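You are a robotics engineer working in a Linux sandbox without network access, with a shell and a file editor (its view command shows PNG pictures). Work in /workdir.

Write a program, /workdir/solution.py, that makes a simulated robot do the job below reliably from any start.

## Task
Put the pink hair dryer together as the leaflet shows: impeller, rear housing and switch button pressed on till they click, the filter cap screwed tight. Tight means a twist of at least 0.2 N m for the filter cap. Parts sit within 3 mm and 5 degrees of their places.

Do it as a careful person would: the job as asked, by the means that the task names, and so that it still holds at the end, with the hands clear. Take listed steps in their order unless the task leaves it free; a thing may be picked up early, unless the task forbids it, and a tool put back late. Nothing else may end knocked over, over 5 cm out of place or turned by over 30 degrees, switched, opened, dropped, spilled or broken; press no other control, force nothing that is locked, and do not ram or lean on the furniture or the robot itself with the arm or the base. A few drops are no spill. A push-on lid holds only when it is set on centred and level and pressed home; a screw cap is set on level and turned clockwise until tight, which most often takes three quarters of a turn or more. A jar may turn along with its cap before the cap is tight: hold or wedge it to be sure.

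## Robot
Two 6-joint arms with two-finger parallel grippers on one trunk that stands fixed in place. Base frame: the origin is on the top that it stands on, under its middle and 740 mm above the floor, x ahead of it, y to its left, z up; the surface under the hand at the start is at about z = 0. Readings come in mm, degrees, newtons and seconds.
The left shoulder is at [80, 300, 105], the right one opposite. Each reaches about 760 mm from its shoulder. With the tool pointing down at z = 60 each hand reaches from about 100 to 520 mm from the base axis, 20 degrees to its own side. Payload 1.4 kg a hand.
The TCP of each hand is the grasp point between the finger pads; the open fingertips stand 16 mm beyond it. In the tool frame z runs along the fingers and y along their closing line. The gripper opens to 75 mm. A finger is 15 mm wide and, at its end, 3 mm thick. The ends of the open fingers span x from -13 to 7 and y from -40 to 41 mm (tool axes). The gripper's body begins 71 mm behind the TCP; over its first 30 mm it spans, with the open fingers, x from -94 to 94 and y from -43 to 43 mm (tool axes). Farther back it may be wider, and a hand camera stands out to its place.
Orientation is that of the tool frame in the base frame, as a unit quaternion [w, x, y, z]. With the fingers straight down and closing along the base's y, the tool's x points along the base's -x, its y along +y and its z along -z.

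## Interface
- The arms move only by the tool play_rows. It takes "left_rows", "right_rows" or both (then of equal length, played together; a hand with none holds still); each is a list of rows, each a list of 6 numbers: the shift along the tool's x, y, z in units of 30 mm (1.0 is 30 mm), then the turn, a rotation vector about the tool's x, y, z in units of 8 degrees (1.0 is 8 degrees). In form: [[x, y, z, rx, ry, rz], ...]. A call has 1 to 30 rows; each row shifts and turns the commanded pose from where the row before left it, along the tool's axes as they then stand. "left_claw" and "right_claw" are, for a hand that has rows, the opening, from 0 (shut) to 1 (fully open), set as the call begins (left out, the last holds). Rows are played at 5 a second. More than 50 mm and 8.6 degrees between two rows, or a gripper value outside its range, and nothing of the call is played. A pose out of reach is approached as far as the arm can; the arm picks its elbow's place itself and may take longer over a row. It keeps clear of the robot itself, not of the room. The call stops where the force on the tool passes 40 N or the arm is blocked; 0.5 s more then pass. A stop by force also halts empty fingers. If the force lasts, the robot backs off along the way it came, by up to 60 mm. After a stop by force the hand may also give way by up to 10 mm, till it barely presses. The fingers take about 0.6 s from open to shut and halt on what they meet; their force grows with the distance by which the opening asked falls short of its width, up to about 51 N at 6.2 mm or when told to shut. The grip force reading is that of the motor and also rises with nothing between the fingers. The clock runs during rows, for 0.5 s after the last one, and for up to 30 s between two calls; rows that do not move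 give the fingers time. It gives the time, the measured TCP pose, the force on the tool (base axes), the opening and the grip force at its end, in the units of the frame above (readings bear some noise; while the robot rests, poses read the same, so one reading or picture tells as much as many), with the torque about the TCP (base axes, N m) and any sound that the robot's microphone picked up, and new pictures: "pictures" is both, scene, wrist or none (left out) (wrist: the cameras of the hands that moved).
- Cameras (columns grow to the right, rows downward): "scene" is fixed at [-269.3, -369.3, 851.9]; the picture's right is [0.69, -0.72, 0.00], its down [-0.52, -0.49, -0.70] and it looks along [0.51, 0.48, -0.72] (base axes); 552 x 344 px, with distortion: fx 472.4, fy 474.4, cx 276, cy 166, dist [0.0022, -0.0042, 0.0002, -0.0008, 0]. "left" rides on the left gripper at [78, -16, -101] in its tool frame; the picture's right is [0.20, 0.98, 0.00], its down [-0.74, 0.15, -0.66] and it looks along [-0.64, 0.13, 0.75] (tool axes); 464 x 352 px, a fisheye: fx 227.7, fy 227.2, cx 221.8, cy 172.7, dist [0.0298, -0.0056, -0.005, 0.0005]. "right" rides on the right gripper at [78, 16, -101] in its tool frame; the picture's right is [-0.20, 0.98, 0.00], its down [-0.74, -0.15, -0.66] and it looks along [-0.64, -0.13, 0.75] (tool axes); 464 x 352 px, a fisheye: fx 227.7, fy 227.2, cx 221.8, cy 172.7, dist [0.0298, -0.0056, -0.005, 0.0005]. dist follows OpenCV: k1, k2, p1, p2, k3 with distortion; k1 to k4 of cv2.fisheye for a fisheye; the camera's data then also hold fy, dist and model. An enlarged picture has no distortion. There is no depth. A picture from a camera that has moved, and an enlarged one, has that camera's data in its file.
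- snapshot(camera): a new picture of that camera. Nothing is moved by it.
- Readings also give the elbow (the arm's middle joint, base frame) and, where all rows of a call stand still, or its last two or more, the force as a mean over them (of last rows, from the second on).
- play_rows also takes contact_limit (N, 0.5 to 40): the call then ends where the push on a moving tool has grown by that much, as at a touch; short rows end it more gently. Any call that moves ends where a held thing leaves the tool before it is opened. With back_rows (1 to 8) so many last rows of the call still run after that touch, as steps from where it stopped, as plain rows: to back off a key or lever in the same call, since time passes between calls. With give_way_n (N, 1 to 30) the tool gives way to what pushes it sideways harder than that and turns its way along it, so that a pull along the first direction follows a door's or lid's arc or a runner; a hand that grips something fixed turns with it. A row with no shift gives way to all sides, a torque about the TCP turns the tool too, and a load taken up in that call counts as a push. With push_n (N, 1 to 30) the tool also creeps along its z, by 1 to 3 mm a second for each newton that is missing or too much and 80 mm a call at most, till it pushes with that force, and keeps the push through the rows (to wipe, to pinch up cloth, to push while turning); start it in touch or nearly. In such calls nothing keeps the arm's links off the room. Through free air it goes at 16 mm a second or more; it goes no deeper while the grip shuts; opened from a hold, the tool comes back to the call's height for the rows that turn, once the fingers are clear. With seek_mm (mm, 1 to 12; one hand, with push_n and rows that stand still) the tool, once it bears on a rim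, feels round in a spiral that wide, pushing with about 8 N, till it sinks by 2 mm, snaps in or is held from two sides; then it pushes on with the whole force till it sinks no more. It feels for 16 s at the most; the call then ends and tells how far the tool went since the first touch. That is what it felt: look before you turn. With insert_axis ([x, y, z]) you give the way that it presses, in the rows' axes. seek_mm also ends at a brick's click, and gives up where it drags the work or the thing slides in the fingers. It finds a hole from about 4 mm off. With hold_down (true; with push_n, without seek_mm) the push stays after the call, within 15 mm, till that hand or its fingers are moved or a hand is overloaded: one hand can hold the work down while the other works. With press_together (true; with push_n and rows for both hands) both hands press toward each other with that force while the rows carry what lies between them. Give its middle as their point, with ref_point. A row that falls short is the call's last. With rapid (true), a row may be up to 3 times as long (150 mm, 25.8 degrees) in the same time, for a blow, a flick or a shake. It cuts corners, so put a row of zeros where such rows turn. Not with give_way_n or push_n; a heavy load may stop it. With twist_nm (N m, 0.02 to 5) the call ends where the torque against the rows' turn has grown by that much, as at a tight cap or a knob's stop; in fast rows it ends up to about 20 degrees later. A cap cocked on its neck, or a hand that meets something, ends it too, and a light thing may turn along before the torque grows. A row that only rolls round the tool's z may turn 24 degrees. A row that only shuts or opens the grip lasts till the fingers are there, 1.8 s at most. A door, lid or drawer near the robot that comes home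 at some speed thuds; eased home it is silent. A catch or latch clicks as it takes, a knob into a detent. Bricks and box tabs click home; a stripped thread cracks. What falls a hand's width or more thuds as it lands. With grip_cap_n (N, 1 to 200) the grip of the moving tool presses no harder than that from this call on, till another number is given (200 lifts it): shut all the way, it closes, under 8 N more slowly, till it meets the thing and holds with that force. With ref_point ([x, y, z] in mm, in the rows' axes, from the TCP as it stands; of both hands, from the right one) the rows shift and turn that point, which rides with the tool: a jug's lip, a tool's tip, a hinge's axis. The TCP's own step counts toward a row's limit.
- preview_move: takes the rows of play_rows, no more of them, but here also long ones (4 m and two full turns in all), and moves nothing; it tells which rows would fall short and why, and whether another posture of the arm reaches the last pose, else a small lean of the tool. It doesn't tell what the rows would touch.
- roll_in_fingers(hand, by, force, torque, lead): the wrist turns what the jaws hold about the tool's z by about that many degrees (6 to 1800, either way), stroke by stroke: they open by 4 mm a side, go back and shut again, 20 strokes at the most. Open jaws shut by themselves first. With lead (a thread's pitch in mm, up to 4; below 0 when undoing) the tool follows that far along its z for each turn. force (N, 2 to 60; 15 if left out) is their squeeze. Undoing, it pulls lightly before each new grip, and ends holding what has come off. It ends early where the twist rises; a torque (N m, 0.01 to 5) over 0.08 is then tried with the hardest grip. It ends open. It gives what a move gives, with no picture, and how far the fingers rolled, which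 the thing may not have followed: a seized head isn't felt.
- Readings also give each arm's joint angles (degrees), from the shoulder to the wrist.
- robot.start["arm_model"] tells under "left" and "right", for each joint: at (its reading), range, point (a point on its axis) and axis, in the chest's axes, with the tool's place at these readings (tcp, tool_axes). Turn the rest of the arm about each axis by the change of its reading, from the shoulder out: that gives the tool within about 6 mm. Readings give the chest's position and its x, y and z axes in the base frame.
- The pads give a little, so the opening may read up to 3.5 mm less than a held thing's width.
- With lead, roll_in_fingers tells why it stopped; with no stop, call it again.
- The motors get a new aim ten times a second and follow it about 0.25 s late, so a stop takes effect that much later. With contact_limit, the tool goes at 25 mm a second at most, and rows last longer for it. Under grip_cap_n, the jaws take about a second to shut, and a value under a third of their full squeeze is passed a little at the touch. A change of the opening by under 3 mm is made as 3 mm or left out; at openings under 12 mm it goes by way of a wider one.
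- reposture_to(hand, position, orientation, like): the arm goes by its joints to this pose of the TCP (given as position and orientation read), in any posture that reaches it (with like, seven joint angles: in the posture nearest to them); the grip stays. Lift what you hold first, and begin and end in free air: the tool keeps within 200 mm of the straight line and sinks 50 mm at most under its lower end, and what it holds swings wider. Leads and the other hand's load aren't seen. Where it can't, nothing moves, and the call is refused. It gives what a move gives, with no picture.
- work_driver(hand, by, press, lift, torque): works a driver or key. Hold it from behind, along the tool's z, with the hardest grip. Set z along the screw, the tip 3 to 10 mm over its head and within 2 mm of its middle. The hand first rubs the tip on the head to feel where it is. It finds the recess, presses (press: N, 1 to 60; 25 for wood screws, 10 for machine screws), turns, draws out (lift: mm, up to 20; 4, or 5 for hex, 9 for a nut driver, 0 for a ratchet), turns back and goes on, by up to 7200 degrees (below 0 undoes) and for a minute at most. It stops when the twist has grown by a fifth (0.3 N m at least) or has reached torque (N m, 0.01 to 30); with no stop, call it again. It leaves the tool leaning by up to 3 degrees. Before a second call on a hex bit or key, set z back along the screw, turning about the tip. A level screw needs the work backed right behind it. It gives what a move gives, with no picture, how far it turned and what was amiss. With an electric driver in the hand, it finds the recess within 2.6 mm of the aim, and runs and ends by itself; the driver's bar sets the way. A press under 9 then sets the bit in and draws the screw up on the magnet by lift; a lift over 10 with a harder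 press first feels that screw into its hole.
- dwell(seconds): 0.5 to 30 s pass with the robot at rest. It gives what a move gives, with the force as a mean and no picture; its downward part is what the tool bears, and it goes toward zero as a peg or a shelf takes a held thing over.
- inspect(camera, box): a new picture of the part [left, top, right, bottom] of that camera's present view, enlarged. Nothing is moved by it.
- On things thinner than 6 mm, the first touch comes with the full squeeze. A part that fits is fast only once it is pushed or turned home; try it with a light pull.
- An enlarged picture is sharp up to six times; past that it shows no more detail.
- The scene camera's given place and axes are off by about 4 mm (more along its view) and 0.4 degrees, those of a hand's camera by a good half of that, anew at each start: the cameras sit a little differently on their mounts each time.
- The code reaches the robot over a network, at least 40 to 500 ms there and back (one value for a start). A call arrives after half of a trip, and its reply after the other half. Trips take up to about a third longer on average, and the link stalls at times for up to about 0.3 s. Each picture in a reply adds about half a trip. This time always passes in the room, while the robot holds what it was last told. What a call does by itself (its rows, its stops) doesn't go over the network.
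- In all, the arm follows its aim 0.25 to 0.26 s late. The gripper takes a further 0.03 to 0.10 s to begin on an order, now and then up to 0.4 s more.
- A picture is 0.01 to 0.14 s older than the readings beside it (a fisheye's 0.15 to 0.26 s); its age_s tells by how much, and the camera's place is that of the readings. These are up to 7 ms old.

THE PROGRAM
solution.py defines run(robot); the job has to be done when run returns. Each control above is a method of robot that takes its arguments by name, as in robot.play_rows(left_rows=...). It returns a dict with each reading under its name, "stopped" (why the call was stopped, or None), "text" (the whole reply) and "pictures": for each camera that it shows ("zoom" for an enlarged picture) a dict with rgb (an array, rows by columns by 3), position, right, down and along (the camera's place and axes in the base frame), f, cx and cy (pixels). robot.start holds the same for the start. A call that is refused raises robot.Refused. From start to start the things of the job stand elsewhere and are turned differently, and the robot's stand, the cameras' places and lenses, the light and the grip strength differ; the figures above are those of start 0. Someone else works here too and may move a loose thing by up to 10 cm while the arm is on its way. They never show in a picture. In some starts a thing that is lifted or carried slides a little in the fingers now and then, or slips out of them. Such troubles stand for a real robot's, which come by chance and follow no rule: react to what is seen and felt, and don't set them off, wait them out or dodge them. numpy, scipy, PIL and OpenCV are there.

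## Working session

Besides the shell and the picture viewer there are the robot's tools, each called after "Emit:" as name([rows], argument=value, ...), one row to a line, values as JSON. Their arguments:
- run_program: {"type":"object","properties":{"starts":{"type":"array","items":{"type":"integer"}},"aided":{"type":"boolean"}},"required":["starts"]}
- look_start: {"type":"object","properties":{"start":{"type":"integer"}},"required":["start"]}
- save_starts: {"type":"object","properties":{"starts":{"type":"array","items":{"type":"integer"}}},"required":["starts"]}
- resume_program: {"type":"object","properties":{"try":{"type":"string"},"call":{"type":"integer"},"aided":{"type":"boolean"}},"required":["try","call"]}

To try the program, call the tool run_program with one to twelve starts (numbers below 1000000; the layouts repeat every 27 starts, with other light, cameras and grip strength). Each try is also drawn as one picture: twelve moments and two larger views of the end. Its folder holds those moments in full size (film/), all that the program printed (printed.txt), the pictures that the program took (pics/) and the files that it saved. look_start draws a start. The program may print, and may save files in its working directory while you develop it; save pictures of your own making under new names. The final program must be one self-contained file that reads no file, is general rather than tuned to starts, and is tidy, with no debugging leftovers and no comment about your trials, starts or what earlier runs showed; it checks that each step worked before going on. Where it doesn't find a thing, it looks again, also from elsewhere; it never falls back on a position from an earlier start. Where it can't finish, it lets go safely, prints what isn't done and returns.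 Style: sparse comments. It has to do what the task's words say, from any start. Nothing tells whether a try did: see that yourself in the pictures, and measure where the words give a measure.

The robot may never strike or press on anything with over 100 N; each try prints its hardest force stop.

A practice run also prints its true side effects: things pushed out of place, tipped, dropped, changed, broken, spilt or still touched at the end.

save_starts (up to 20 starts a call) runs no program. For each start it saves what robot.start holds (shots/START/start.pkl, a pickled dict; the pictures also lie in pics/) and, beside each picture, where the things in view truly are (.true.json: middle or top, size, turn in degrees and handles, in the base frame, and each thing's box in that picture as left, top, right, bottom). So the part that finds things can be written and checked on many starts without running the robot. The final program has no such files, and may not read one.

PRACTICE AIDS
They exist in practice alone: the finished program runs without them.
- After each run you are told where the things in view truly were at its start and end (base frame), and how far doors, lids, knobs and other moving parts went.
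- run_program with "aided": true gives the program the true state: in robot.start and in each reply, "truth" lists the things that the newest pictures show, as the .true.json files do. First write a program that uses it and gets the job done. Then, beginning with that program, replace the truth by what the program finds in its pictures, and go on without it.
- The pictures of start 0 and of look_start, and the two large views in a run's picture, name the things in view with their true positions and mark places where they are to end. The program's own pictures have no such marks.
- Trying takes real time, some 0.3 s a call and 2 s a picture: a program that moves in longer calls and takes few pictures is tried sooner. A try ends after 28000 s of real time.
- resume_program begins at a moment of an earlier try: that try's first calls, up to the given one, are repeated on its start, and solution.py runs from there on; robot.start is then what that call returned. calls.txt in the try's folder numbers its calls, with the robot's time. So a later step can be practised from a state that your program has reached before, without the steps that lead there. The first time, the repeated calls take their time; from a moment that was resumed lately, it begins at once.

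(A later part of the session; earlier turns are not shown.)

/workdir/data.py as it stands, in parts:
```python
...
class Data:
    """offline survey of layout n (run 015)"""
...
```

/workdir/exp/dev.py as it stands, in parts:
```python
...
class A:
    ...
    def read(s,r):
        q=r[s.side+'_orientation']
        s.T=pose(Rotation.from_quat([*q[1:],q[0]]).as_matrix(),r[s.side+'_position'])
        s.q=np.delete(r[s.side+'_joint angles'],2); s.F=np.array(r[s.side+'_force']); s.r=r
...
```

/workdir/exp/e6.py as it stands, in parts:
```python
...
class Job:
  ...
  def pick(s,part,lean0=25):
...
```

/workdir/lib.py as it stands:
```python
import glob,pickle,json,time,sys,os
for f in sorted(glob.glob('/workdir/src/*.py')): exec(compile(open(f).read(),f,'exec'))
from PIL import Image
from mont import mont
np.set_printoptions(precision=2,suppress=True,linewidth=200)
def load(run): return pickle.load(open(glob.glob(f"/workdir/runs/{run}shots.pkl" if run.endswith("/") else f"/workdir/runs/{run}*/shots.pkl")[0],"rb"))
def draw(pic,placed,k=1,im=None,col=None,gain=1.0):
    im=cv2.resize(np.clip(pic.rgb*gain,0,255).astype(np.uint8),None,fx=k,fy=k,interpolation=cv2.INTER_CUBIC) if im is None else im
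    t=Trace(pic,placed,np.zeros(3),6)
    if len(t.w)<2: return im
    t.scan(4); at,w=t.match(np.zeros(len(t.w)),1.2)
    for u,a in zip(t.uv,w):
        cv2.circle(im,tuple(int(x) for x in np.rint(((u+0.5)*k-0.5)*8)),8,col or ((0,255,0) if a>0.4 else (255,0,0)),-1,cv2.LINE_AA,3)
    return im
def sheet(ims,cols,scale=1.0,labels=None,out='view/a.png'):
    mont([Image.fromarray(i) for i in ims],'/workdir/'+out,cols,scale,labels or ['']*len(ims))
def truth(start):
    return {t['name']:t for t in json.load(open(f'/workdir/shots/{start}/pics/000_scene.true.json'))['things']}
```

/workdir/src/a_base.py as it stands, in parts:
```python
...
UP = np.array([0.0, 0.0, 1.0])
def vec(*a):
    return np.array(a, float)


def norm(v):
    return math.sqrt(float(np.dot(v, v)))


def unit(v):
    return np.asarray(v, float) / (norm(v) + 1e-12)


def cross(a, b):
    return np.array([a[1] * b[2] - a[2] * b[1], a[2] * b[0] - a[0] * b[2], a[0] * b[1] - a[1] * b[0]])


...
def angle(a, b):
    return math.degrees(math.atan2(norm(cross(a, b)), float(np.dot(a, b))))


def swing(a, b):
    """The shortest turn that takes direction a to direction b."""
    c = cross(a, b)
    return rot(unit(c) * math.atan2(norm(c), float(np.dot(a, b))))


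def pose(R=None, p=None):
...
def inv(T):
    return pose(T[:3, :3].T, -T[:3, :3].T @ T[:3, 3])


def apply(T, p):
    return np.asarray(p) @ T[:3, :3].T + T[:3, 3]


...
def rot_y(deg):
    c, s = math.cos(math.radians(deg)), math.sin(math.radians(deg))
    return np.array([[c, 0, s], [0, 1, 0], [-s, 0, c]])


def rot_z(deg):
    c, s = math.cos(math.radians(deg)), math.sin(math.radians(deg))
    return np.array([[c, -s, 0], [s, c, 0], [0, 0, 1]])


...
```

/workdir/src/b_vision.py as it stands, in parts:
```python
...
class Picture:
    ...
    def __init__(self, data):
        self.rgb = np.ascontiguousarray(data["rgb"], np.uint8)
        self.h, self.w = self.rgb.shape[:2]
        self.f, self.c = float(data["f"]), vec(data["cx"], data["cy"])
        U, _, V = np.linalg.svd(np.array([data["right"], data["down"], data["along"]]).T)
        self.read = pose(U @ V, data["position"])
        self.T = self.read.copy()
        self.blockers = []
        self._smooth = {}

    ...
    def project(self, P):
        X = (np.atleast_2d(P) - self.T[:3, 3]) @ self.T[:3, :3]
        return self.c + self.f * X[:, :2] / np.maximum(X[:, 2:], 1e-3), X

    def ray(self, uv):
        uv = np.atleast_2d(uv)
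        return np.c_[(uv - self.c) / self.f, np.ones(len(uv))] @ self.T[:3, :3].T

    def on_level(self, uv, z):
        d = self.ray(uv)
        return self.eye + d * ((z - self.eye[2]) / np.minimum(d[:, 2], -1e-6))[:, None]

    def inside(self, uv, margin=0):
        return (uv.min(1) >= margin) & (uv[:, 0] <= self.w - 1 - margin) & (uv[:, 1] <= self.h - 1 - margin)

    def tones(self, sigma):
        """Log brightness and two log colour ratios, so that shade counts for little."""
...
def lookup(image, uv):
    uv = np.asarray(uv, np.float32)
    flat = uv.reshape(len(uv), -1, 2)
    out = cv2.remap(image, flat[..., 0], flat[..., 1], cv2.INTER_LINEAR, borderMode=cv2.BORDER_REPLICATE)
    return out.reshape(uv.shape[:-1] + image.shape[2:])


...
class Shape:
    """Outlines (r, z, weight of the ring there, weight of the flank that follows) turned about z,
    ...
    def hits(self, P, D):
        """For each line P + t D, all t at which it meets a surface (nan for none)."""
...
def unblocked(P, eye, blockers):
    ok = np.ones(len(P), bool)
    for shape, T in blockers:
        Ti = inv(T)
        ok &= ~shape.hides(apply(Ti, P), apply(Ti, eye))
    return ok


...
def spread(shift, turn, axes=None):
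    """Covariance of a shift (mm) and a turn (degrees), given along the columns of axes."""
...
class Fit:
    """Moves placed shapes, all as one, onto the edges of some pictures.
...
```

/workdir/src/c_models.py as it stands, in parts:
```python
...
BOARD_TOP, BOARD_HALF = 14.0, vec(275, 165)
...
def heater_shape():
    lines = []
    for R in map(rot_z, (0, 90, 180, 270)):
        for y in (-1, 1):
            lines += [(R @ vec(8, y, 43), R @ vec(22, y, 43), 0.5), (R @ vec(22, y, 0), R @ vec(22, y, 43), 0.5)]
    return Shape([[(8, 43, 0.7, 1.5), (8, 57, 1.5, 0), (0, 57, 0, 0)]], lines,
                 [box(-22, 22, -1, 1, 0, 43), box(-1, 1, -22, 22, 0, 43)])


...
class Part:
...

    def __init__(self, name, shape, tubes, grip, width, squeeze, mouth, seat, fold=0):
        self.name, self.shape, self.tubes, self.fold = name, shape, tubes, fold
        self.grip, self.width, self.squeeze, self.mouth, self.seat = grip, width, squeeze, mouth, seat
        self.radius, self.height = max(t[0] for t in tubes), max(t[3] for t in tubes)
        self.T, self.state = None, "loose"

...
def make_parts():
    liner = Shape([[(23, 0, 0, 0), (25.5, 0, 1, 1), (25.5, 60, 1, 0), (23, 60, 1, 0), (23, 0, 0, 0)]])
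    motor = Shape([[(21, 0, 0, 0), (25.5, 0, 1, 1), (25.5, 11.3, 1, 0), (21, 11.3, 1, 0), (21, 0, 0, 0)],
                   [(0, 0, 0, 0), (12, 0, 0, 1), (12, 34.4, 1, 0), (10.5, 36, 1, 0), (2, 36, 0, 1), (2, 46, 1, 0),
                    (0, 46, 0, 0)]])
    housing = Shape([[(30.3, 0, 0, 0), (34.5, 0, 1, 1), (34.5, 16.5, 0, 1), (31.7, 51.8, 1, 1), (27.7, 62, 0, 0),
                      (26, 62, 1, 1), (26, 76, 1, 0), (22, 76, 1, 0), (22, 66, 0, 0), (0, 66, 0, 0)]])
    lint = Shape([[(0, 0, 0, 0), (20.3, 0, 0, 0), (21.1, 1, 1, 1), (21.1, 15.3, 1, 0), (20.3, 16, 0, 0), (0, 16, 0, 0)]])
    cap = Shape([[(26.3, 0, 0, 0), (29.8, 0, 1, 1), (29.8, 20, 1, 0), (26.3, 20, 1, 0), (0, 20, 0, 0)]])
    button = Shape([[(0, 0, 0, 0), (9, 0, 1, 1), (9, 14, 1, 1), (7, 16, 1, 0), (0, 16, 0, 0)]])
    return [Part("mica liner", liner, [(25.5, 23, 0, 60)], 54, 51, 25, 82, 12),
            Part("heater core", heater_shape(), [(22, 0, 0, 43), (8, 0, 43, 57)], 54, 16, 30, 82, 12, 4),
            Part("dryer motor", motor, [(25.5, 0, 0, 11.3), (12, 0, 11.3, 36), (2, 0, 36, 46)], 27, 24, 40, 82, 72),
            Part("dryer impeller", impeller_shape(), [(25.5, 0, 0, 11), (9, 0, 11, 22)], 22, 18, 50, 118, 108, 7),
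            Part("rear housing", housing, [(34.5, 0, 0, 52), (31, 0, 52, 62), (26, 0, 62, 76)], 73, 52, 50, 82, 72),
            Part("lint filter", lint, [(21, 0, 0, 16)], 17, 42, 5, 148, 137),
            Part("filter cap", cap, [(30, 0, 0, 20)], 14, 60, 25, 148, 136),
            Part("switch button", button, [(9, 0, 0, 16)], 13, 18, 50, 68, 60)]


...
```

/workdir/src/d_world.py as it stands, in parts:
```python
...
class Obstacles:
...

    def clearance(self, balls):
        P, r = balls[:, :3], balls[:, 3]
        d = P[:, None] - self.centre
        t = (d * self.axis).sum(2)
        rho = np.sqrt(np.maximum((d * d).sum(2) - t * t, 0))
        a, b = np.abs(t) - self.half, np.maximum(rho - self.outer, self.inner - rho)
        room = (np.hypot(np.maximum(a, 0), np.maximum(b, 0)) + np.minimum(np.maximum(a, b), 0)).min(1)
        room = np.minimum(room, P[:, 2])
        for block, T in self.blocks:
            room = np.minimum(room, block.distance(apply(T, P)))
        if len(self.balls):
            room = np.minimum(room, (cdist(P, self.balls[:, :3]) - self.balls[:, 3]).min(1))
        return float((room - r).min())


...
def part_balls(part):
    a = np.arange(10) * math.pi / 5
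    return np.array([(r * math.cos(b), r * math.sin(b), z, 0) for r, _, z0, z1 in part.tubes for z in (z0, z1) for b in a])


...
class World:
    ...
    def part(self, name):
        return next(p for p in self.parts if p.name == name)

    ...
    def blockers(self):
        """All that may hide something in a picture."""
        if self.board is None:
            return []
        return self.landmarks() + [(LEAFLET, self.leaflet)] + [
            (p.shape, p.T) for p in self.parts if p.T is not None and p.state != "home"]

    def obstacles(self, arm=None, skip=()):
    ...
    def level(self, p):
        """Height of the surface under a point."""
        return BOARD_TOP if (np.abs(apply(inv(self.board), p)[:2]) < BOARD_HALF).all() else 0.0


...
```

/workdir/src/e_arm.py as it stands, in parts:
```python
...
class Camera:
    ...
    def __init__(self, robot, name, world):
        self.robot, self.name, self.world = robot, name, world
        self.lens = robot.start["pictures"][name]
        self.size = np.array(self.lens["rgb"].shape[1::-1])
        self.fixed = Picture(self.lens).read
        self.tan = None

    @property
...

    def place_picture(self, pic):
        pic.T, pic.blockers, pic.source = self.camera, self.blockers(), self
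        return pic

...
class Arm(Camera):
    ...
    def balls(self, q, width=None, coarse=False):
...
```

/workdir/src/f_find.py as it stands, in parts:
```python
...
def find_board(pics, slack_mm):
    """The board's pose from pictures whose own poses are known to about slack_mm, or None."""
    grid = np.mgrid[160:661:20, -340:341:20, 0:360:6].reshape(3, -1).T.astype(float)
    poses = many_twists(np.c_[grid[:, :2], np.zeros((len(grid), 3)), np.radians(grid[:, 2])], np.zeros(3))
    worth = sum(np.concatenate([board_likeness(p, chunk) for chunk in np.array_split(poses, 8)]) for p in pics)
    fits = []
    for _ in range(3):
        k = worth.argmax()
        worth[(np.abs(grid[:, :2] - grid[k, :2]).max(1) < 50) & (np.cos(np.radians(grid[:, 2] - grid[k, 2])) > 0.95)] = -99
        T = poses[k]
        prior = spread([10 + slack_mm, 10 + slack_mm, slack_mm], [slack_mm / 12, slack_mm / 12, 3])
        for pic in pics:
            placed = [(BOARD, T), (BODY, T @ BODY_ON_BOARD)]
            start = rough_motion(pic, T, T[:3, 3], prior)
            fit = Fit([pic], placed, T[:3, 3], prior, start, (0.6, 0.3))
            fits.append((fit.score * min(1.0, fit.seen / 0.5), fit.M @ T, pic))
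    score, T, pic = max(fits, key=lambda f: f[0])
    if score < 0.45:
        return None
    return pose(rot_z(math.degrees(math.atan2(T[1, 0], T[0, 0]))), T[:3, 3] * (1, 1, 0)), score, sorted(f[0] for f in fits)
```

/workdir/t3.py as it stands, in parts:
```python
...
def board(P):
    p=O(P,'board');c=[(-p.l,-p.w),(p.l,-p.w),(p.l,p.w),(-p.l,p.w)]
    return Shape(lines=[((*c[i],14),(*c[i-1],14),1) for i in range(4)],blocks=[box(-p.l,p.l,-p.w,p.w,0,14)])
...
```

```bash
cd /workdir && python - <<'E'
s=open('src/c_models.py').read()
s=s.replace('''    button = Shape([[(0, 0, 0, 0), (9, 0, 1, 1),''','''    button = Shape([[(0, 8, 0, 0), (3, 8, 0, 0), (3, 1.4, 1.5, 0), (4.4, 0, 0, 0), (9, 0, 1, 1),''')
s=s.replace('''            lines += [(R @ vec(8, y, 43), R @ vec(22, y, 43), 0.5), (R @ vec(22, y, 0), R @ vec(22, y, 43), 0.5)]''','''            corners = [R @ vec(x, y, z) for x, z in ((2, 0), (22, 0), (22, 43), (8, 43))]
            lines += [(a, b, 0.5) for a, b in zip(corners, corners[1:])]''')
s=s.replace('"filter cap", cap, [(30, 0, 0, 20)], 14, 60, 25, 148, 136','"filter cap", cap, [(30, 0, 0, 20)], 14, 60, 25, 148, 138')
open('src/c_models.py','w').write(s)
E
cat >> src/f_find.py <<'E'


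def resting(world, part, xy, axis, spin=0.0):
    """The pose of a part with this axis that rests with its middle over xy."""
    R = swing(UP, axis) if axis[2] > -0.99 else rot_y(180)
    R = R @ rot_z(spin)
    low = ((part_balls(part)[:, :3] - UP * part.height / 2) @ R[2]).min()
    middle = vec(xy[0], xy[1], world.level(np.r_[xy[:2], 0]) - low)
    return pose(R, middle - R[:, 2] * part.height / 2)


def postures(world, part, xy):
    """Groups of the ways that a part can rest near xy, the commonest first: (pose, its spread, odds against it)."""
    spins = np.arange(0, 360 / part.fold, 28) if part.fold else [0]
    on_board = apply(inv(world.board), np.r_[xy[:2], 0])[:2]
    beyond = np.abs(on_board) - BOARD_HALF

    def group(axes, tilt, turn, odds, xy=xy):
        out = []
        for axis in axes:
            across = cross(axis, UP) if abs(axis[2]) < 0.99 else vec(1, 0, 0)
            frame = np.c_[unit(across), cross(axis, unit(across)), axis]
            C = spread([7, 7, 0.6 + tilt / 5], 1)
            C[3:, 3:] = spread(1, [tilt, turn, 14 if part.fold else 1], frame)[3:, 3:]
            out += [(resting(world, part, xy, axis, spin), C, odds) for spin in spins]
        return out

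    def leaning(direction, tilt):
        return unit(direction) * math.sin(math.radians(tilt)) + UP * math.cos(math.radians(tilt))

    def across_edge(by):
        k = beyond.argmax()
        return xy[:2] + world.board[:2, k] * np.sign(on_board[k]) * (by - beyond[k])

    first = group([UP], 0.5, 0.5, 0)
    if 0 < beyond.max() < 10:
        first = group([UP], 0.5, 0.5, 0, across_edge(-1))
    if -10 < beyond.max() < part.radius + 12:
        outward = world.board[:3, :2] @ (np.sign(on_board) * (np.maximum(beyond - beyond.max() + 15, 0)))
        first += group([leaning(outward, t) for t in (17, 27, 37)], 5, 5, 0.02, across_edge(max(1, beyond.max())))
    ways = [rot_z(a)[:, 0] for a in range(0, 180 if part.reversible else 360, 30)]
    rest = group([leaning(d, part.lying) for d in ways], 2, 13, 0.04)
    return [first, rest + ([] if part.reversible else group([-UP], 0.5, 0.5, 0.04))]
E
python - <<'E'
s=open('/workdir/src/c_models.py').read()
s=s.replace('mouth, seat, fold=0):','mouth, seat, fold=0, lying=90, reversible=False):').replace('''        self.T, self.state = None, "loose"''','''        self.lying, self.reversible = lying, reversible
        self.T, self.state = None, "loose"''')
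s=s.replace('54, 51, 25, 82, 12),','54, 51, 25, 82, 12, reversible=True),').replace('27, 24, 40, 82, 72),','27, 24, 40, 82, 72, lying=122),').replace('17, 42, 5, 148, 137),','17, 42, 5, 148, 137, reversible=True),').replace('50, 118, 108, 7),','50, 118, 108, 7, 143),').replace('73, 52, 50, 82, 72),','73, 52, 50, 82, 72, lying=93),')
open('/workdir/src/c_models.py','w').write(s)
E
cat > t19.py <<'E'
from data import *
out={}; ims=[]; lab=[]
for n in range(12):
    D=Data(n); w=D.w
    for p in w.parts:
        if p.name in D.tr: p.T=pose(None,vec(*D.tr[p.name]['centre'])-UP*p.height/2)
    txt=f'{n} '; t0=time.time()
    for p in w.parts:
        tr=D.tr[p.name]; m=vec(*tr['centre'])
        pics=D.pics(lambda t:t.endswith(p.name))
        if not pics: txt+=p.name[:4]+' - '; p.T=resting(w,p,m,UP,tr['yaw']); out[n,p.name]=p.T; continue
        for pic in pics: pic.blockers=[b for b in pic.blockers if b[0] is not p.shape]
        hyps=[h for g in postures(w,p,m) for h in g if abs(angle(h[0][:3,2],UP)-tr['tilt'])<12]
        fits=[(Fit(pics,[(p.shape,T)],apply(T,UP*p.height/2),C*0.3+spread(0.5,0.1)),T) for T,C,o in hyps]
        f,T=max(fits,key=lambda x:x[0].score); p.T=f.M@T; out[n,p.name]=p.T
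        txt+=f"{p.name.split()[-1][:4]} {len(pics)}:{f.score:.2f} e{norm(p.middle-m):.1f}"+(f" T{angle(p.T[:3,2],UP):.0f}/{tr['tilt']}" if tr['tilt'] else '')+' | '
        if tr['tilt']: ims.append(draw(pics[-1],[(p.shape,p.T)])); lab.append(f'{n} {p.name}')
    print(txt,round(time.time()-t0,1))
pickle.dump(out,open('poses.pkl','wb')); sheet(ims,6,0.6,lab)
E
python t19.py
```

```text
0 line 3:0.65 e1.5 | core 5:0.49 e1.9 T89/90 | moto 1:0.74 e1.6 | impe 1:0.52 e1.3 | hous 3:0.54 e1.2 | filt 4:0.45 e1.0 T35/36 | cap 2:0.64 e1.1 | butt 1:0.71 e0.2 |  12.2
1 line 3:0.56 e2.0 | core 1:0.73 e1.1 | moto 1:0.73 e3.6 | impe 1:0.49 e2.8 | hous 3:0.53 e1.9 | filt 2:0.53 e2.3 | cap 4:0.48 e0.9 T14/15 | butt 2:0.69 e1.9 |  1.5
2 line 3:0.40 e4.7 | core 3:0.61 e1.8 | moto 3:0.48 e2.8 | impe 2:0.43 e2.4 | hous 3:0.42 e2.0 | filt 2:0.54 e1.6 | filt - butt 3:0.37 e3.4 |  1.4
3 line 2:0.50 e2.2 | core 1:0.73 e2.6 | moto 1:0.74 e3.3 | impe 4:0.39 e2.4 T35/35 | hous 3:0.65 e1.6 | filt 3:0.56 e1.1 | cap 3:0.49 e0.3 | butt 5:0.28 e2.4 T180/180 |  1.9
4 line 3:0.59 e1.9 T89/90 | core 3:0.62 e1.1 | moto 3:0.53 e3.0 | impe 1:0.59 e2.2 | hous 3:0.47 e3.9 | filt 3:0.47 e1.1 | cap 3:0.42 e2.0 | butt 3:0.50 e1.2 |  2.3
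5 line 3:0.38 e2.2 | core 3:0.53 e2.0 | moto 3:0.38 e3.1 | impe 5:0.29 e2.9 T38/37 | hous 3:0.56 e0.9 T19/19 | filt 3:0.40 e1.2 | cap 2:0.78 e0.6 | swit -  2.5
6 line 2:0.62 e1.2 | core 2:0.64 e0.8 | moto 3:0.45 e2.1 | impe 5:0.34 e1.3 T38/39 | hous 3:0.51 e1.5 | filt 2:0.91 e1.1 | cap 3:0.65 e2.6 T22/22 | butt 3:0.45 e1.2 |  1.9
7 line 1:0.75 e2.4 | core 3:0.49 e1.7 T91/90 | moto 1:0.80 e2.0 | impe 2:0.30 e3.3 | hous 3:0.37 e3.0 | filt 3:0.48 e2.6 | cap 2:0.55 e4.0 | butt 2:0.67 e3.6 |  7.9
8 line 3:0.43 e1.3 | core 3:0.45 e0.9 | moto 4:0.32 e2.1 T26/26 | impe 1:0.50 e2.2 | hous 3:0.43 e2.7 | filt 3:0.59 e2.1 | cap 3:0.42 e3.7 | butt 2:0.51 e0.9 |  2.2
9 line 2:0.60 e2.5 | core 1:0.00 e0.5 | moto 2:0.76 e1.1 | impe 2:0.44 e3.2 | hous 2:0.48 e2.1 | filt 2:0.58 e2.1 | cap 2:0.52 e1.6 | butt 1:0.83 e1.7 |  0.8
10 line 1:0.85 e1.1 | core 1:0.77 e2.2 | moto 2:0.66 e0.8 | impe 2:0.46 e1.2 | hous 3:0.43 e4.1 | filt 5:0.52 e0.7 T31/30 | cap 3:0.47 e1.4 | butt 3:0.35 e1.2 |  1.3
11 line 5:0.44 e0.5 T90/90 | core 3:0.49 e1.1 | moto 3:0.49 e1.6 | impe 3:0.36 e1.4 | hous 3:0.44 e0.8 | filt 3:0.49 e0.7 T28/29 | cap 1:0.87 e0.8 | butt 2:0.46 e1.1 |  2.8
```

View /workdir/view/a.png

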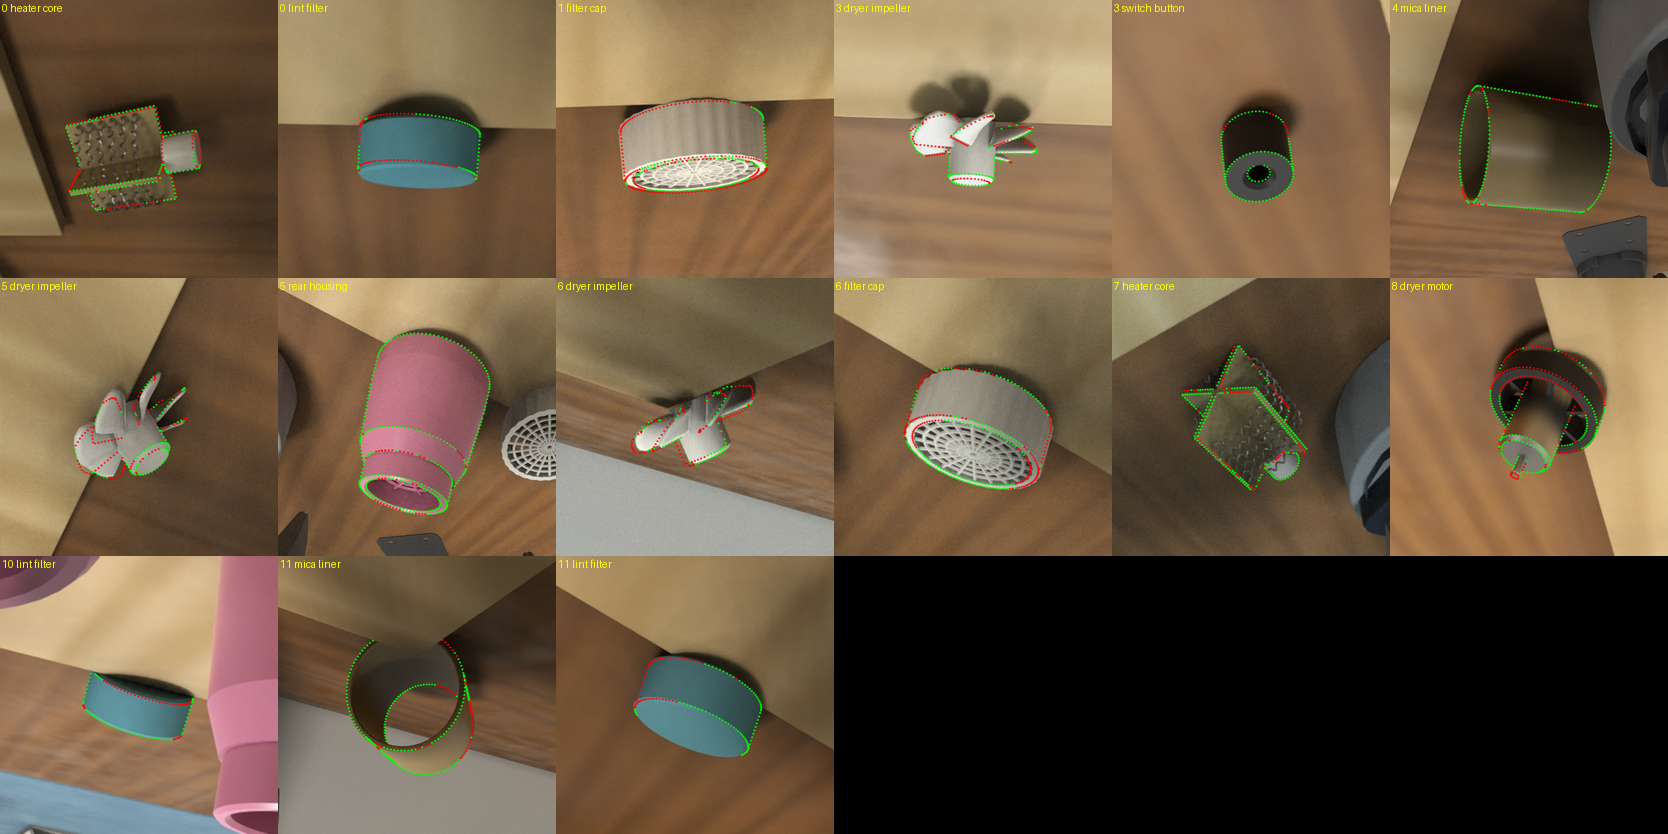

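```bash
cd /workdir && cat > t20.py <<'E'
from data import *
poses=pickle.load(open('poses.pkl','rb')); col={}
def tan_of(D,name):
    v=[]
    for p in D.pics(lambda t:(t=='scene1' and name=='scene') or t=='wide '+name):
        g=np.mgrid[-1:1:30j,-1:1:20j].reshape(2,-1).T; P=apply(D.w.board,np.c_[g*(260,150),np.full(len(g),14)])
        uv,X=p.project(P); ok=p.inside(uv)&(X[:,2]>20)&unblocked(P,p.eye,p.blockers)
        if ok.any(): v.append(lookup(p.tones(1.6),uv[ok]))
    return np.median(np.vstack(v),0)
for n in range(12):
    D=Data(n); w=D.w
    for p in w.parts: p.T=poses[n,p.name]
    tan={k:tan_of(D,k) for k in D.cams}
    for p in w.parts:
        for pic in D.pics(lambda t:t.endswith(p.name)):
            pic.blockers=[b for b in pic.blockers if b[0] is not p.shape]
            f=Fit([pic],[(p.shape,p.T)],p.middle,spread([2,2,1],1))
            if f.score<0.45: continue
            T=f.M@p.T; uv=np.mgrid[4:pic.w:7,4:pic.h:7].reshape(2,-1).T.astype(float); d=pic.ray(uv); d/=np.linalg.norm(d,axis=1,keepdims=True)
            t=p.shape.hits(np.tile(apply(inv(T),pic.eye),(len(d),1)),d@T[:3,:3]); hit=np.isfinite(t).any(1); t=np.nanmin(np.where(np.isfinite(t),t,1e9),1)
            v=lookup(pic.tones(1.6),uv)-tan[pic.source.name]
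            ok=hit.copy(); ok[hit]=unblocked(pic.eye+d[hit]*t[hit,None],pic.eye,pic.blockers)
            rs=np.random.default_rng(0); pick=lambda a:a[rs.permutation(len(a))[:150]]
            col.setdefault(p.name,[]).append(pick(v[ok]))
            P=pic.on_level(uv,14); L=np.abs(apply(inv(w.board),P)[:,:2])-BOARD_HALF
            for k,sel,Q in(('board',(L<-5).all(1),P),('table',(L>25).any(1)&(np.linalg.norm(P-p.middle,axis=1)<90),pic.on_level(uv,0))):
                sel=sel&~hit
                if sel.any(): sel[sel]=unblocked(Q[sel]+UP,pic.eye,pic.blockers); col.setdefault(k,[]).append(pick(v[sel]))
ims=[];lab=[]
for k,v in col.items():
    v=np.vstack(v); print(k,len(v),np.percentile(v,[5,25,50,75,95],axis=0).T.round(2).tolist())
    def hist(i,j,ri,rj):
        H=np.histogram2d(v[:,j],v[:,i],(150,150),(rj,ri))[0][::-1]; im=np.uint8(np.clip(np.log1p(H)*60,0,255)); im=np.dstack([im]*3)
        for t in np.arange(-2,2.1,0.5):
            x=int((t-ri[0])/(ri[1]-ri[0])*150); y=int(150-(t-rj[0])/(rj[1]-rj[0])*150)
            if 0<=x<150: im[:,x,0]=200 if t==0 else 80
            if 0<=y<150: im[y,:,0]=200 if t==0 else 80
        return im
    ims.append(np.hstack([hist(1,2,(-1.1,0.9),(-0.5,1.0)),hist(0,2,(-2,0.8),(-0.5,1.0)),hist(0,1,(-2,0.8),(-1.1,0.9))])); lab.append(k+' a-b, L-b, L-a')
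pickle.dump(col,open('col.pkl','wb')); sheet(ims,3,1.3,lab)
E
python t20.py
```

```text
mica liner 4176 [[-1.15, -0.81, -0.56, -0.37, -0.08], [-0.05, 0.0, 0.04, 0.06, 0.1], [-0.19, -0.16, -0.11, -0.06, 0.09]]
board 32245 [[-0.52, -0.17, -0.04, 0.05, 0.14], [-0.03, -0.02, -0.0, 0.01, 0.03], [-0.06, -0.03, -0.0, 0.02, 0.04]]
heater core 3636 [[-1.23, -0.94, -0.73, -0.45, 0.12], [-0.16, -0.02, 0.01, 0.04, 0.07], [-0.14, -0.09, -0.02, 0.08, 0.31]]
table 14460 [[-0.88, -0.53, -0.43, -0.35, -0.26], [0.11, 0.17, 0.2, 0.22, 0.25], [-0.21, -0.15, -0.12, -0.08, 0.01]]
dryer motor 3515 [[-1.53, -1.16, -0.92, -0.52, 0.01], [-0.22, -0.19, -0.1, -0.04, 0.04], [0.01, 0.12, 0.24, 0.38, 0.41]]
dryer impeller 2739 [[-0.76, -0.2, 0.05, 0.26, 0.4], [-0.19, -0.17, -0.16, -0.14, -0.04], [0.17, 0.29, 0.33, 0.34, 0.36]]
rear housing 4950 [[-0.7, -0.43, -0.27, -0.11, 0.07], [0.3, 0.42, 0.46, 0.48, 0.55], [0.11, 0.19, 0.25, 0.3, 0.33]]
lint filter 4840 [[-0.78, -0.46, -0.21, -0.05, 0.02], [-0.82, -0.8, -0.78, -0.7, -0.49], [0.46, 0.63, 0.7, 0.73, 0.74]]
filter cap 4200 [[-0.42, -0.14, 0.06, 0.24, 0.39], [-0.2, -0.18, -0.15, -0.1, -0.02], [0.11, 0.23, 0.31, 0.35, 0.37]]
switch button 3438 [[-1.57, -1.3, -1.07, -0.87, -0.71], [-0.22, -0.2, -0.11, -0.05, 0.06], [0.07, 0.16, 0.25, 0.39, 0.41]]
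```

View /workdir/view/a.png

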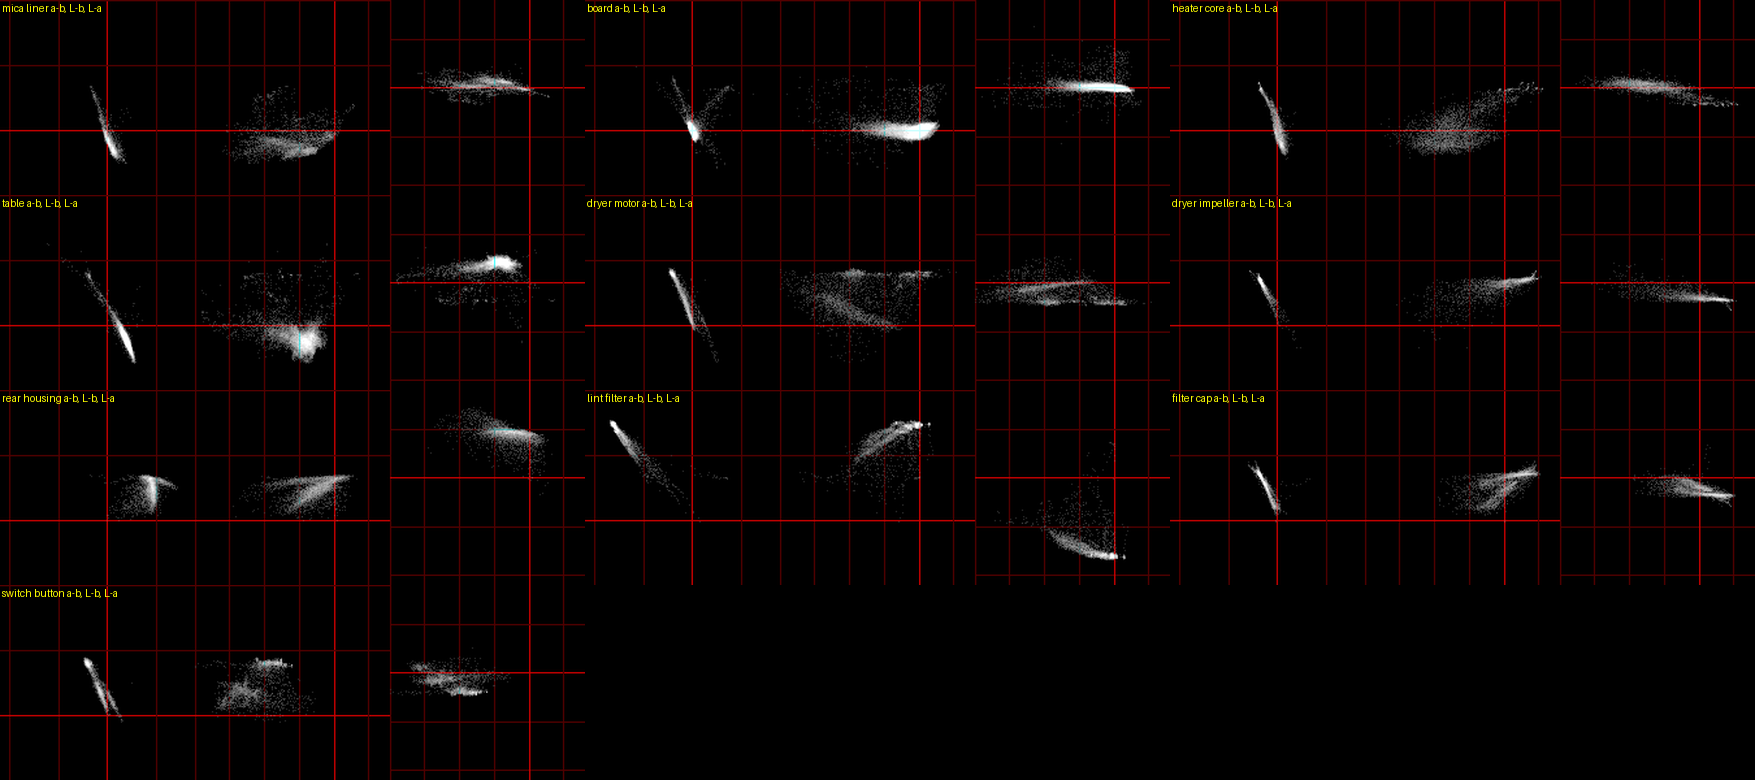

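```bash
cd /workdir && python - <<'E'
s=open('src/f_find.py').read()
s=s.replace('''    return pose(rot_z(math.degrees(math.atan2(T[1, 0], T[0, 0]))), T[:3, 3] * (1, 1, 0)), score, sorted(f[0] for f in fits)
''','''    return pose(rot_z(math.degrees(math.atan2(T[1, 0], T[0, 0]))), T[:3, 3] * (1, 1, 0))


# Brightness, blueness and redness of each material against the board's own colour: means, then spreads.
PAINTS = {"board": (-0.1, 0.0, 0.0, 0.24, 0.04, 0.02), "table": (-0.47, -0.11, 0.14, 0.25, 0.07, 0.035),
          "olive": (-0.68, -0.09, -0.015, 0.3, 0.07, 0.03), "black": (-1.1, 0.25, 0.01, 0.28, 0.12, 0.04),
          "white": (0.02, 0.3, 0.0, 0.3, 0.08, 0.035), "pink": (-0.27, 0.24, 0.55, 0.27, 0.09, 0.1),
          "teal": (-0.25, 0.64, -0.4, 0.27, 0.12, 0.09)}


def paint_shares(pic):
    """For each material, how likely each pixel is to show it."""
    if pic.shares is None:
        v = pic.tones(1.2) - pic.source.tan.astype(np.float32)
        v = np.dstack([v[..., 0], v[..., 2], v[..., 1] + 0.5 * v[..., 2]])
        odds = {name: (1 + (((v - np.float32(p[:3])) / np.float32(p[3:])) ** 2).sum(2) / 5) ** -4 / float(np.prod(p[3:]))
                for name, p in PAINTS.items()}
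        total = sum(odds.values()) + 0.3
        pic.shares = {name: o / total for name, o in odds.items()}
    return pic.shares


def paint_map(pic, part):
    shares = paint_shares(pic)
    return sum(w * shares[name] for name, w in part.paint.items())


def blob_worth(pic, part, P):
    """How much the picture shows the part's colour at each of these middles and not round them."""
    D = P - pic.eye
    D /= np.linalg.norm(D, axis=1, keepdims=True)
    side = np.cross(D, UP)
    side /= np.linalg.norm(side, axis=1, keepdims=True) + 1e-9
    tall = 0.9 * (part.radius * np.abs(D[:, 2]) + part.height / 2 * np.hypot(D[:, 0], D[:, 1]))
    u, v = part.radius * side, tall[:, None] * np.cross(side, D)
    image, means = paint_map(pic, part), []
    for sizes in ((0.3, 0.7), (1.55,)):
        ring = [(s * math.cos(a), s * math.sin(a)) for s in sizes for a in np.arange(10) * math.pi / 5 + s]
        Q = np.stack([P + c * u + s * v for c, s in ring], 1)
        means.append(lookup(image, np.clip(pic.project(Q.reshape(-1, 3))[0], -1, 2000).reshape(len(P), -1, 2)).mean(1))
    return means[0] - 0.8 * means[1]


def candidates(world, part, pics):
    """Places where the pictures show something of the part's colour and size, the likeliest first."""
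    grid = np.mgrid[-420:421:5, -330:301:5].reshape(2, -1).T.astype(float)
    P = apply(world.board, np.c_[grid, BOARD_TOP * (np.abs(grid) < BOARD_HALF).all(1) + 0.45 * part.height])
    P = P[(P[:, 0] > -60) & (P[:, 0] < 800)]
    views = [(pic, *pic.project(P)) for pic in pics]
    hint = np.max([np.where(pic.inside(uv) & (X[:, 2] > 30), lookup(cv2.blur(paint_map(pic, part), (5, 5)), np.clip(
        uv[:, None], -1, 2000)[:32000])[:, 0], 0) for pic, uv, X in views], axis=0)
    P = P[hint > 0.25]
    if len(P):
        P = P[world.obstacles(skip=[part]).room(P) > 0.4 * min(part.radius, part.height / 2)]
    if not len(P):
        return []
    total, weight = np.zeros(len(P)), np.full(len(P), 0.6)
    for pic in pics:
        uv, X = pic.project(P)
        seen = pic.inside(uv, 4) & (X[:, 2] > 30)
        seen[seen] = unblocked(P[seen], pic.eye, [b for b in pic.blockers if b[0] is not part.shape])
        if seen.any():
            w = np.clip(part.radius * pic.f / X[seen, 2] / 8, 0.2, 1)
            total[seen] += w * blob_worth(pic, part, P[seen])
            weight[seen] += w
    worth, out = total / weight, []
    while worth.max() > 0.08 and len(out) < 4:
        k = worth.argmax()
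        out.append((P[k], worth[k]))
        worth[np.linalg.norm(P - P[k], axis=1) < part.radius + 12] = 0
    return out
''')
open('src/f_find.py','w').write(s)

s=open('src/b_vision.py').read()
s=s.replace("        self.blockers = []\n        self._smooth","        self.blockers, self.source, self.shares = [], None, None\n        self._smooth")
open('src/b_vision.py','w').write(s)

s=open('src/d_world.py').read()
s=s.replace('''    def clearance(self, balls):
        P, r = balls[:, :3], balls[:, 3]
        d =''','''    def room(self, P):
        d =''').replace('''        return float((room - r).min())
''','''        return room

    def clearance(self, balls):
        return float((self.room(balls[:, :3]) - balls[:, 3]).min())
''')
open('src/d_world.py','w').write(s)

s=open('src/c_models.py').read()
s=s.replace('''        self.lying, self.reversible = lying, reversible
''','''        self.lying, self.reversible = lying, reversible
        self.paint = {"mica liner":{"olive":1},"heater core":{"olive":1,"white":0.7,"black":0.3},"dryer motor":{"black":1,"white":0.5},"dryer impeller":{"white":1},"rear housing":{"pink":1},"lint filter":{"teal":1},"filter cap":{"white":1},"switch button":{"black":1}}[name]
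''')
open('src/c_models.py','w').write(s)

s=open('src/e_arm.py').read()
s=s.replace('''    def place_picture(self, pic):
        pic.T, pic.blockers''','''    def learn_colour(self, pic):
        P = apply(self.world.board, np.c_[np.mgrid[-260:261:20, -150:151:20].reshape(2, -1).T, np.full(432, BOARD_TOP + 1)])
        uv, X = pic.project(P)
        seen = pic.inside(uv) & (X[:, 2] > 20) & unblocked(P, pic.eye, pic.blockers)
        if seen.sum() > max(25, self.tan_count):
            self.tan, self.tan_count = np.median(lookup(pic.tones(1.6), uv[seen, None])[:, 0], 0), seen.sum()

    def place_picture(self, pic):
        pic.T, pic.blockers''').replace("        self.tan = None\n","        self.tan, self.tan_count = vec(5.0, 0.22, -0.43), 0\n")
open('src/e_arm.py','w').write(s)
E
cat > t21.py <<'E'
from data import *
poses=pickle.load(open('poses.pkl','rb'))
order=['rear housing','lint filter','filter cap','dryer impeller','dryer motor','mica liner','heater core','switch button']
for n in range(12):
    D=Data(n); w=D.w; sel=lambda t:t in('scene1','tile scene') or t.startswith('wide')
    pics=[p for p in D.pics(sel) if p.d.get('score',1)]
    for p in pics: p.source.learn_colour(p)
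    t0=time.time(); txt=f'{n} '
    for name in order:
        part=w.part(name); m=vec(*D.tr[name]['centre']); c=candidates(w,part,pics)
        txt+=name.split()[-1][:4]+':'+','.join(f"*{v:.2f}e{norm((P-m)[:2]):.0f}" if norm((P-m)[:2])<25 else f'{v:.2f}' for P,v in c[:3])+' '
        part.T=poses[n,name]
        for p in pics: p.blockers.append((part.shape,part.T))
    print(txt,round(time.time()-t0,1))
E
python t21.py
```

```text
0 hous:*0.85e11,0.61,0.39 filt:*0.77e11,*0.15e23 cap:*0.86e7,0.76,0.40 impe:*0.80e3,0.40,0.37 moto:*0.59e9,0.40,0.38 line:*0.76e3,0.48,0.34 core:0.67,*0.55e10,0.35 butt:*0.72e1,0.44,0.38  1.9
1 hous:*0.80e20,0.50,0.32 filt:*0.88e1,0.18 cap:*0.73e13,0.67,0.46 impe:*0.76e4,0.51,0.35 moto:*0.58e9,0.57,0.41 line:*0.82e3,0.34,0.30 core:*0.52e4,0.40,0.36 butt:*0.74e2,0.46,0.41  2.1
2 hous:*0.87e11,0.75,0.67 filt:*0.83e2 cap:0.70,*0.46e15,0.41 impe:*0.76e6,0.41,0.40 moto:*0.59e7,0.52,0.32 line:*0.69e8,0.41,0.35 core:*0.54e1,0.52,0.41 butt:*0.70e1,0.39,0.34  0.8
3 hous:*0.87e6,0.76,0.37 filt:*0.79e5 cap:*0.85e5,0.69,0.41 impe:*0.72e6,0.26,0.25 moto:0.61,0.59,*0.55e5 line:*0.75e7,0.39,0.38 core:0.67,*0.56e8,0.27 butt:*0.57e3,0.46,0.40  1.4
4 hous:*0.83e4,0.69,0.35 filt:*0.82e3,0.66,0.19 cap:*0.85e6,0.72,0.34 impe:*0.80e1,0.36,0.33 moto:*0.68e8,0.53,0.38 line:*0.38e13,0.32,0.27 core:*0.47e3,0.39,0.35 butt:*0.72e3,0.39,0.31  2.0
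5 hous:*0.81e10,0.38,0.27 filt:*0.73e3,0.16,0.10 cap:*0.72e7,0.48,0.30 impe:*0.54e12,0.38,0.36 moto:0.59,*0.52e22,0.49 line:*0.79e6,0.68,0.45 core:0.47,*0.38e11,0.33 butt:0.38,0.35,0.32  1.9
6 hous:*0.89e2,0.36,0.29 filt:*0.89e2 cap:*0.84e2,0.48,0.41 impe:*0.54e23,*0.48e14,0.40 moto:0.56,*0.41e17,0.40 line:*0.75e7,0.39,0.25 core:0.65,*0.50e3,0.33 butt:*0.72e3,0.42,0.37  1.7
7 hous:*0.78e18,0.57,0.37 filt:*0.92e1,0.10 cap:*0.86e6,0.71,0.36 impe:*0.77e3,0.36,0.34 moto:0.62,*0.55e5,0.42 line:*0.73e7,0.43,0.38 core:0.60,0.42,0.38 butt:*0.76e2,0.48,0.38  1.6
8 hous:*0.76e7,0.49,0.28 filt:*0.89e4 cap:*0.88e9,0.68,0.47 impe:*0.74e3,0.42,0.40 moto:0.56,*0.49e9,0.43 line:*0.81e7,0.39,0.30 core:0.66,*0.53e7,0.43 butt:*0.77e2,0.41,0.39  1.7
9 hous:*0.85e12,0.63,0.52 filt:*0.83e4,0.61,0.08 cap:*0.79e11,0.75,0.36 impe:*0.83e6,0.30,0.28 moto:*0.59e7,0.47,0.29 line:*0.75e2,0.38,0.32 core:0.62,*0.47e4,0.40 butt:*0.71e2,0.28,0.25  1.2
10 hous:*0.85e6,0.43,0.29 filt:*0.77e4,0.09 cap:*0.85e4,0.75,0.31 impe:*0.80e4,0.33,0.29 moto:0.58,0.53,*0.49e6 line:*0.75e2,0.48,0.36 core:*0.58e7,0.50,0.40 butt:*0.60e0,0.46,0.38  1.4
11 hous:*0.78e7,0.44,0.42 filt:*0.68e19,*0.39e18,0.20 cap:*0.83e16,0.68,0.46 impe:*0.72e10,0.51,0.47 moto:0.54,*0.42e7,0.42 line:*0.33e12,0.32,0.25 core:*0.47e10,0.36,0.33 butt:*0.75e1,0.39,0.36  2.0
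```

```bash
cd /workdir && cat > t22.py <<'E'
from data import *
poses=pickle.load(open('poses.pkl','rb'))
order=['rear housing','lint filter','filter cap','dryer impeller','dryer motor','mica liner','heater core','switch button']
COL={'board':(200,170,110),'table':(120,60,30),'olive':(0,160,0),'black':(0,0,0),'white':(255,255,255),'pink':(255,80,180),'teal':(0,200,255)}
ims=[]
for n in map(int,sys.argv[1:]):
    D=Data(n); w=D.w; sel=lambda t:t in('scene1','tile scene') or t.startswith('wide')
    pics=[p for p in D.pics(sel) if p.d.get('score',1)]
    for p in pics: p.source.learn_colour(p)
    marks=[]
    for name in order:
        part=w.part(name); m=vec(*D.tr[name]['centre']); c=candidates(w,part,pics)
        marks+=[(P,name.split()[-1][:2]+f'{v*100:.0f}') for P,v in c[:2] if norm((P-m)[:2])>25 and v>0.33]
        part.T=poses[n,name]
        for p in pics: p.blockers.append((part.shape,part.T))
    for p in [pics[0],pics[1],pics[3],pics[5]]:
        im=np.uint8(sum(s[...,None]*vec(*COL[k]) for k,s in paint_shares(p).items()))
        for P,t in marks:
            u=p.project(P)[0][0]
            if abs(u).max()<1000: cv2.circle(im,tuple(map(int,u)),3,(255,0,0),-1); cv2.putText(im,t,tuple(map(int,u)),0,0.5,(255,255,0),1)
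        ims.append(im)
sheet(ims,4,0.85)
E
python t22.py 7 3
```

```text
(no output)
```

View /workdir/view/a.png

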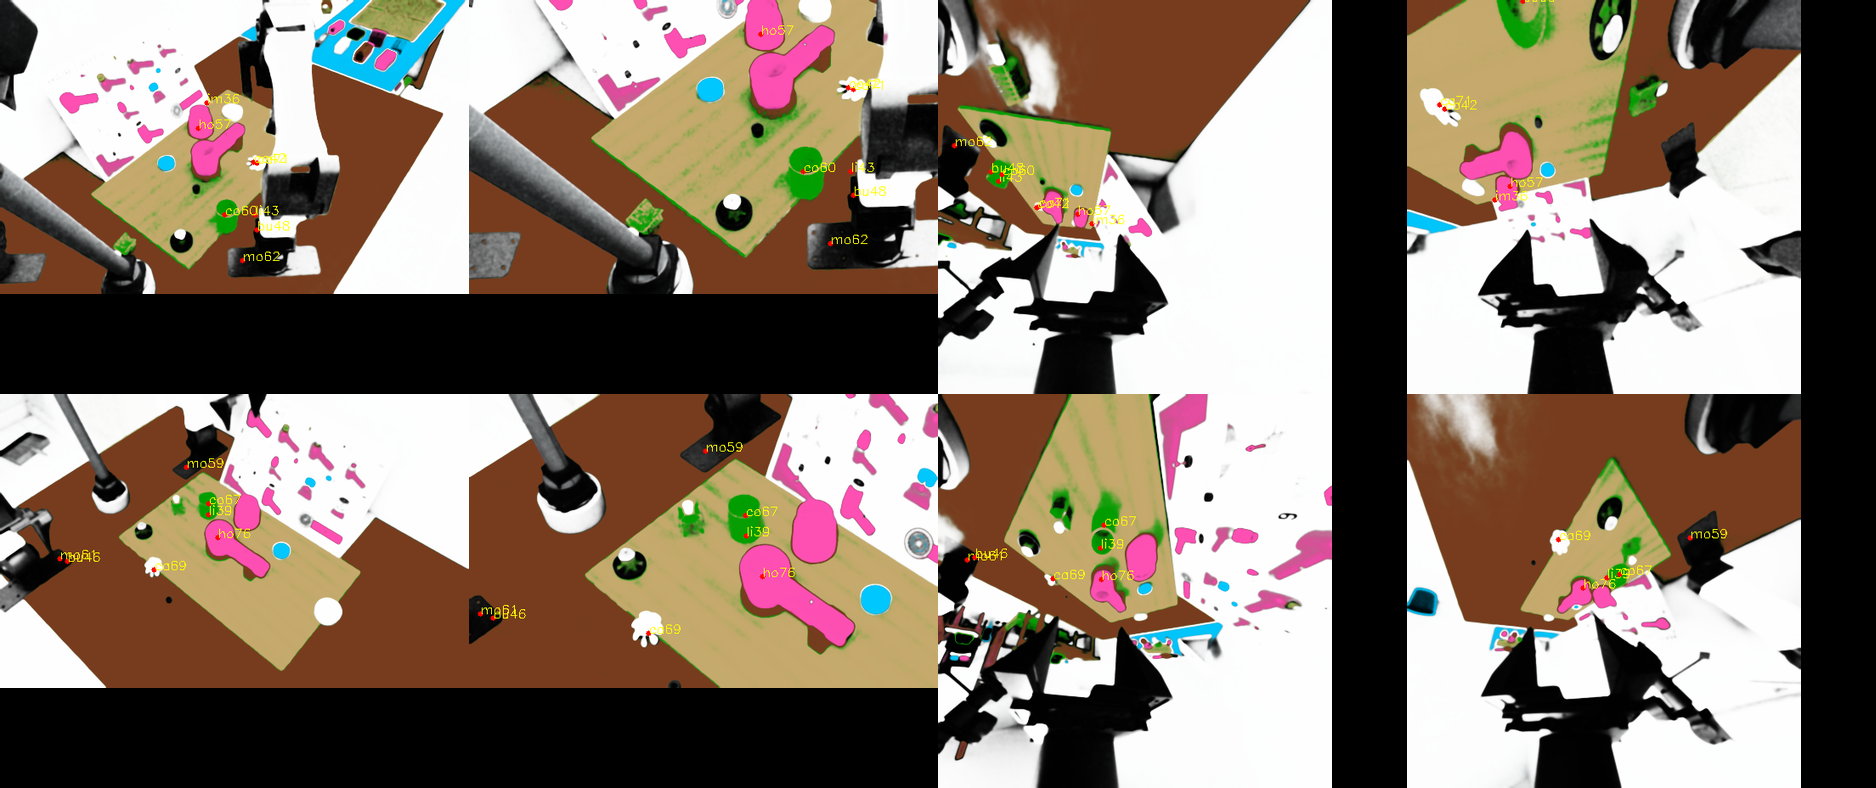

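```bash
cd /workdir && cat > t23.py <<'E'
from data import *
ims=[]
for n in(1,7,4,10):
    D=Data(n); p=D.pics(lambda t:t=='scene0')[0]
    for cx,cy in((60,-300 if n!=10 else 300),(0,0)):
        g=np.mgrid[-130:130:0.65,-130:130:0.65]; P=np.c_[(cx-g[0]).ravel(),(cy-g[1]).ravel(),np.full(g[0].size,4.0 if cx else 0)]
        im=lookup(p.rgb,p.project(P)[0].reshape(400,400,2)).copy()
        for k in range(-100,101,50): cv2.line(im,(int(200+k/0.65),0),(int(200+k/0.65),399),(0,255,0)); cv2.line(im,(0,int(200+k/0.65)),(399,int(200+k/0.65)),(0,255,0))
        ims.append(im)
sheet(ims,4,1)
E
python t23.py
```

```text
(no output)
```

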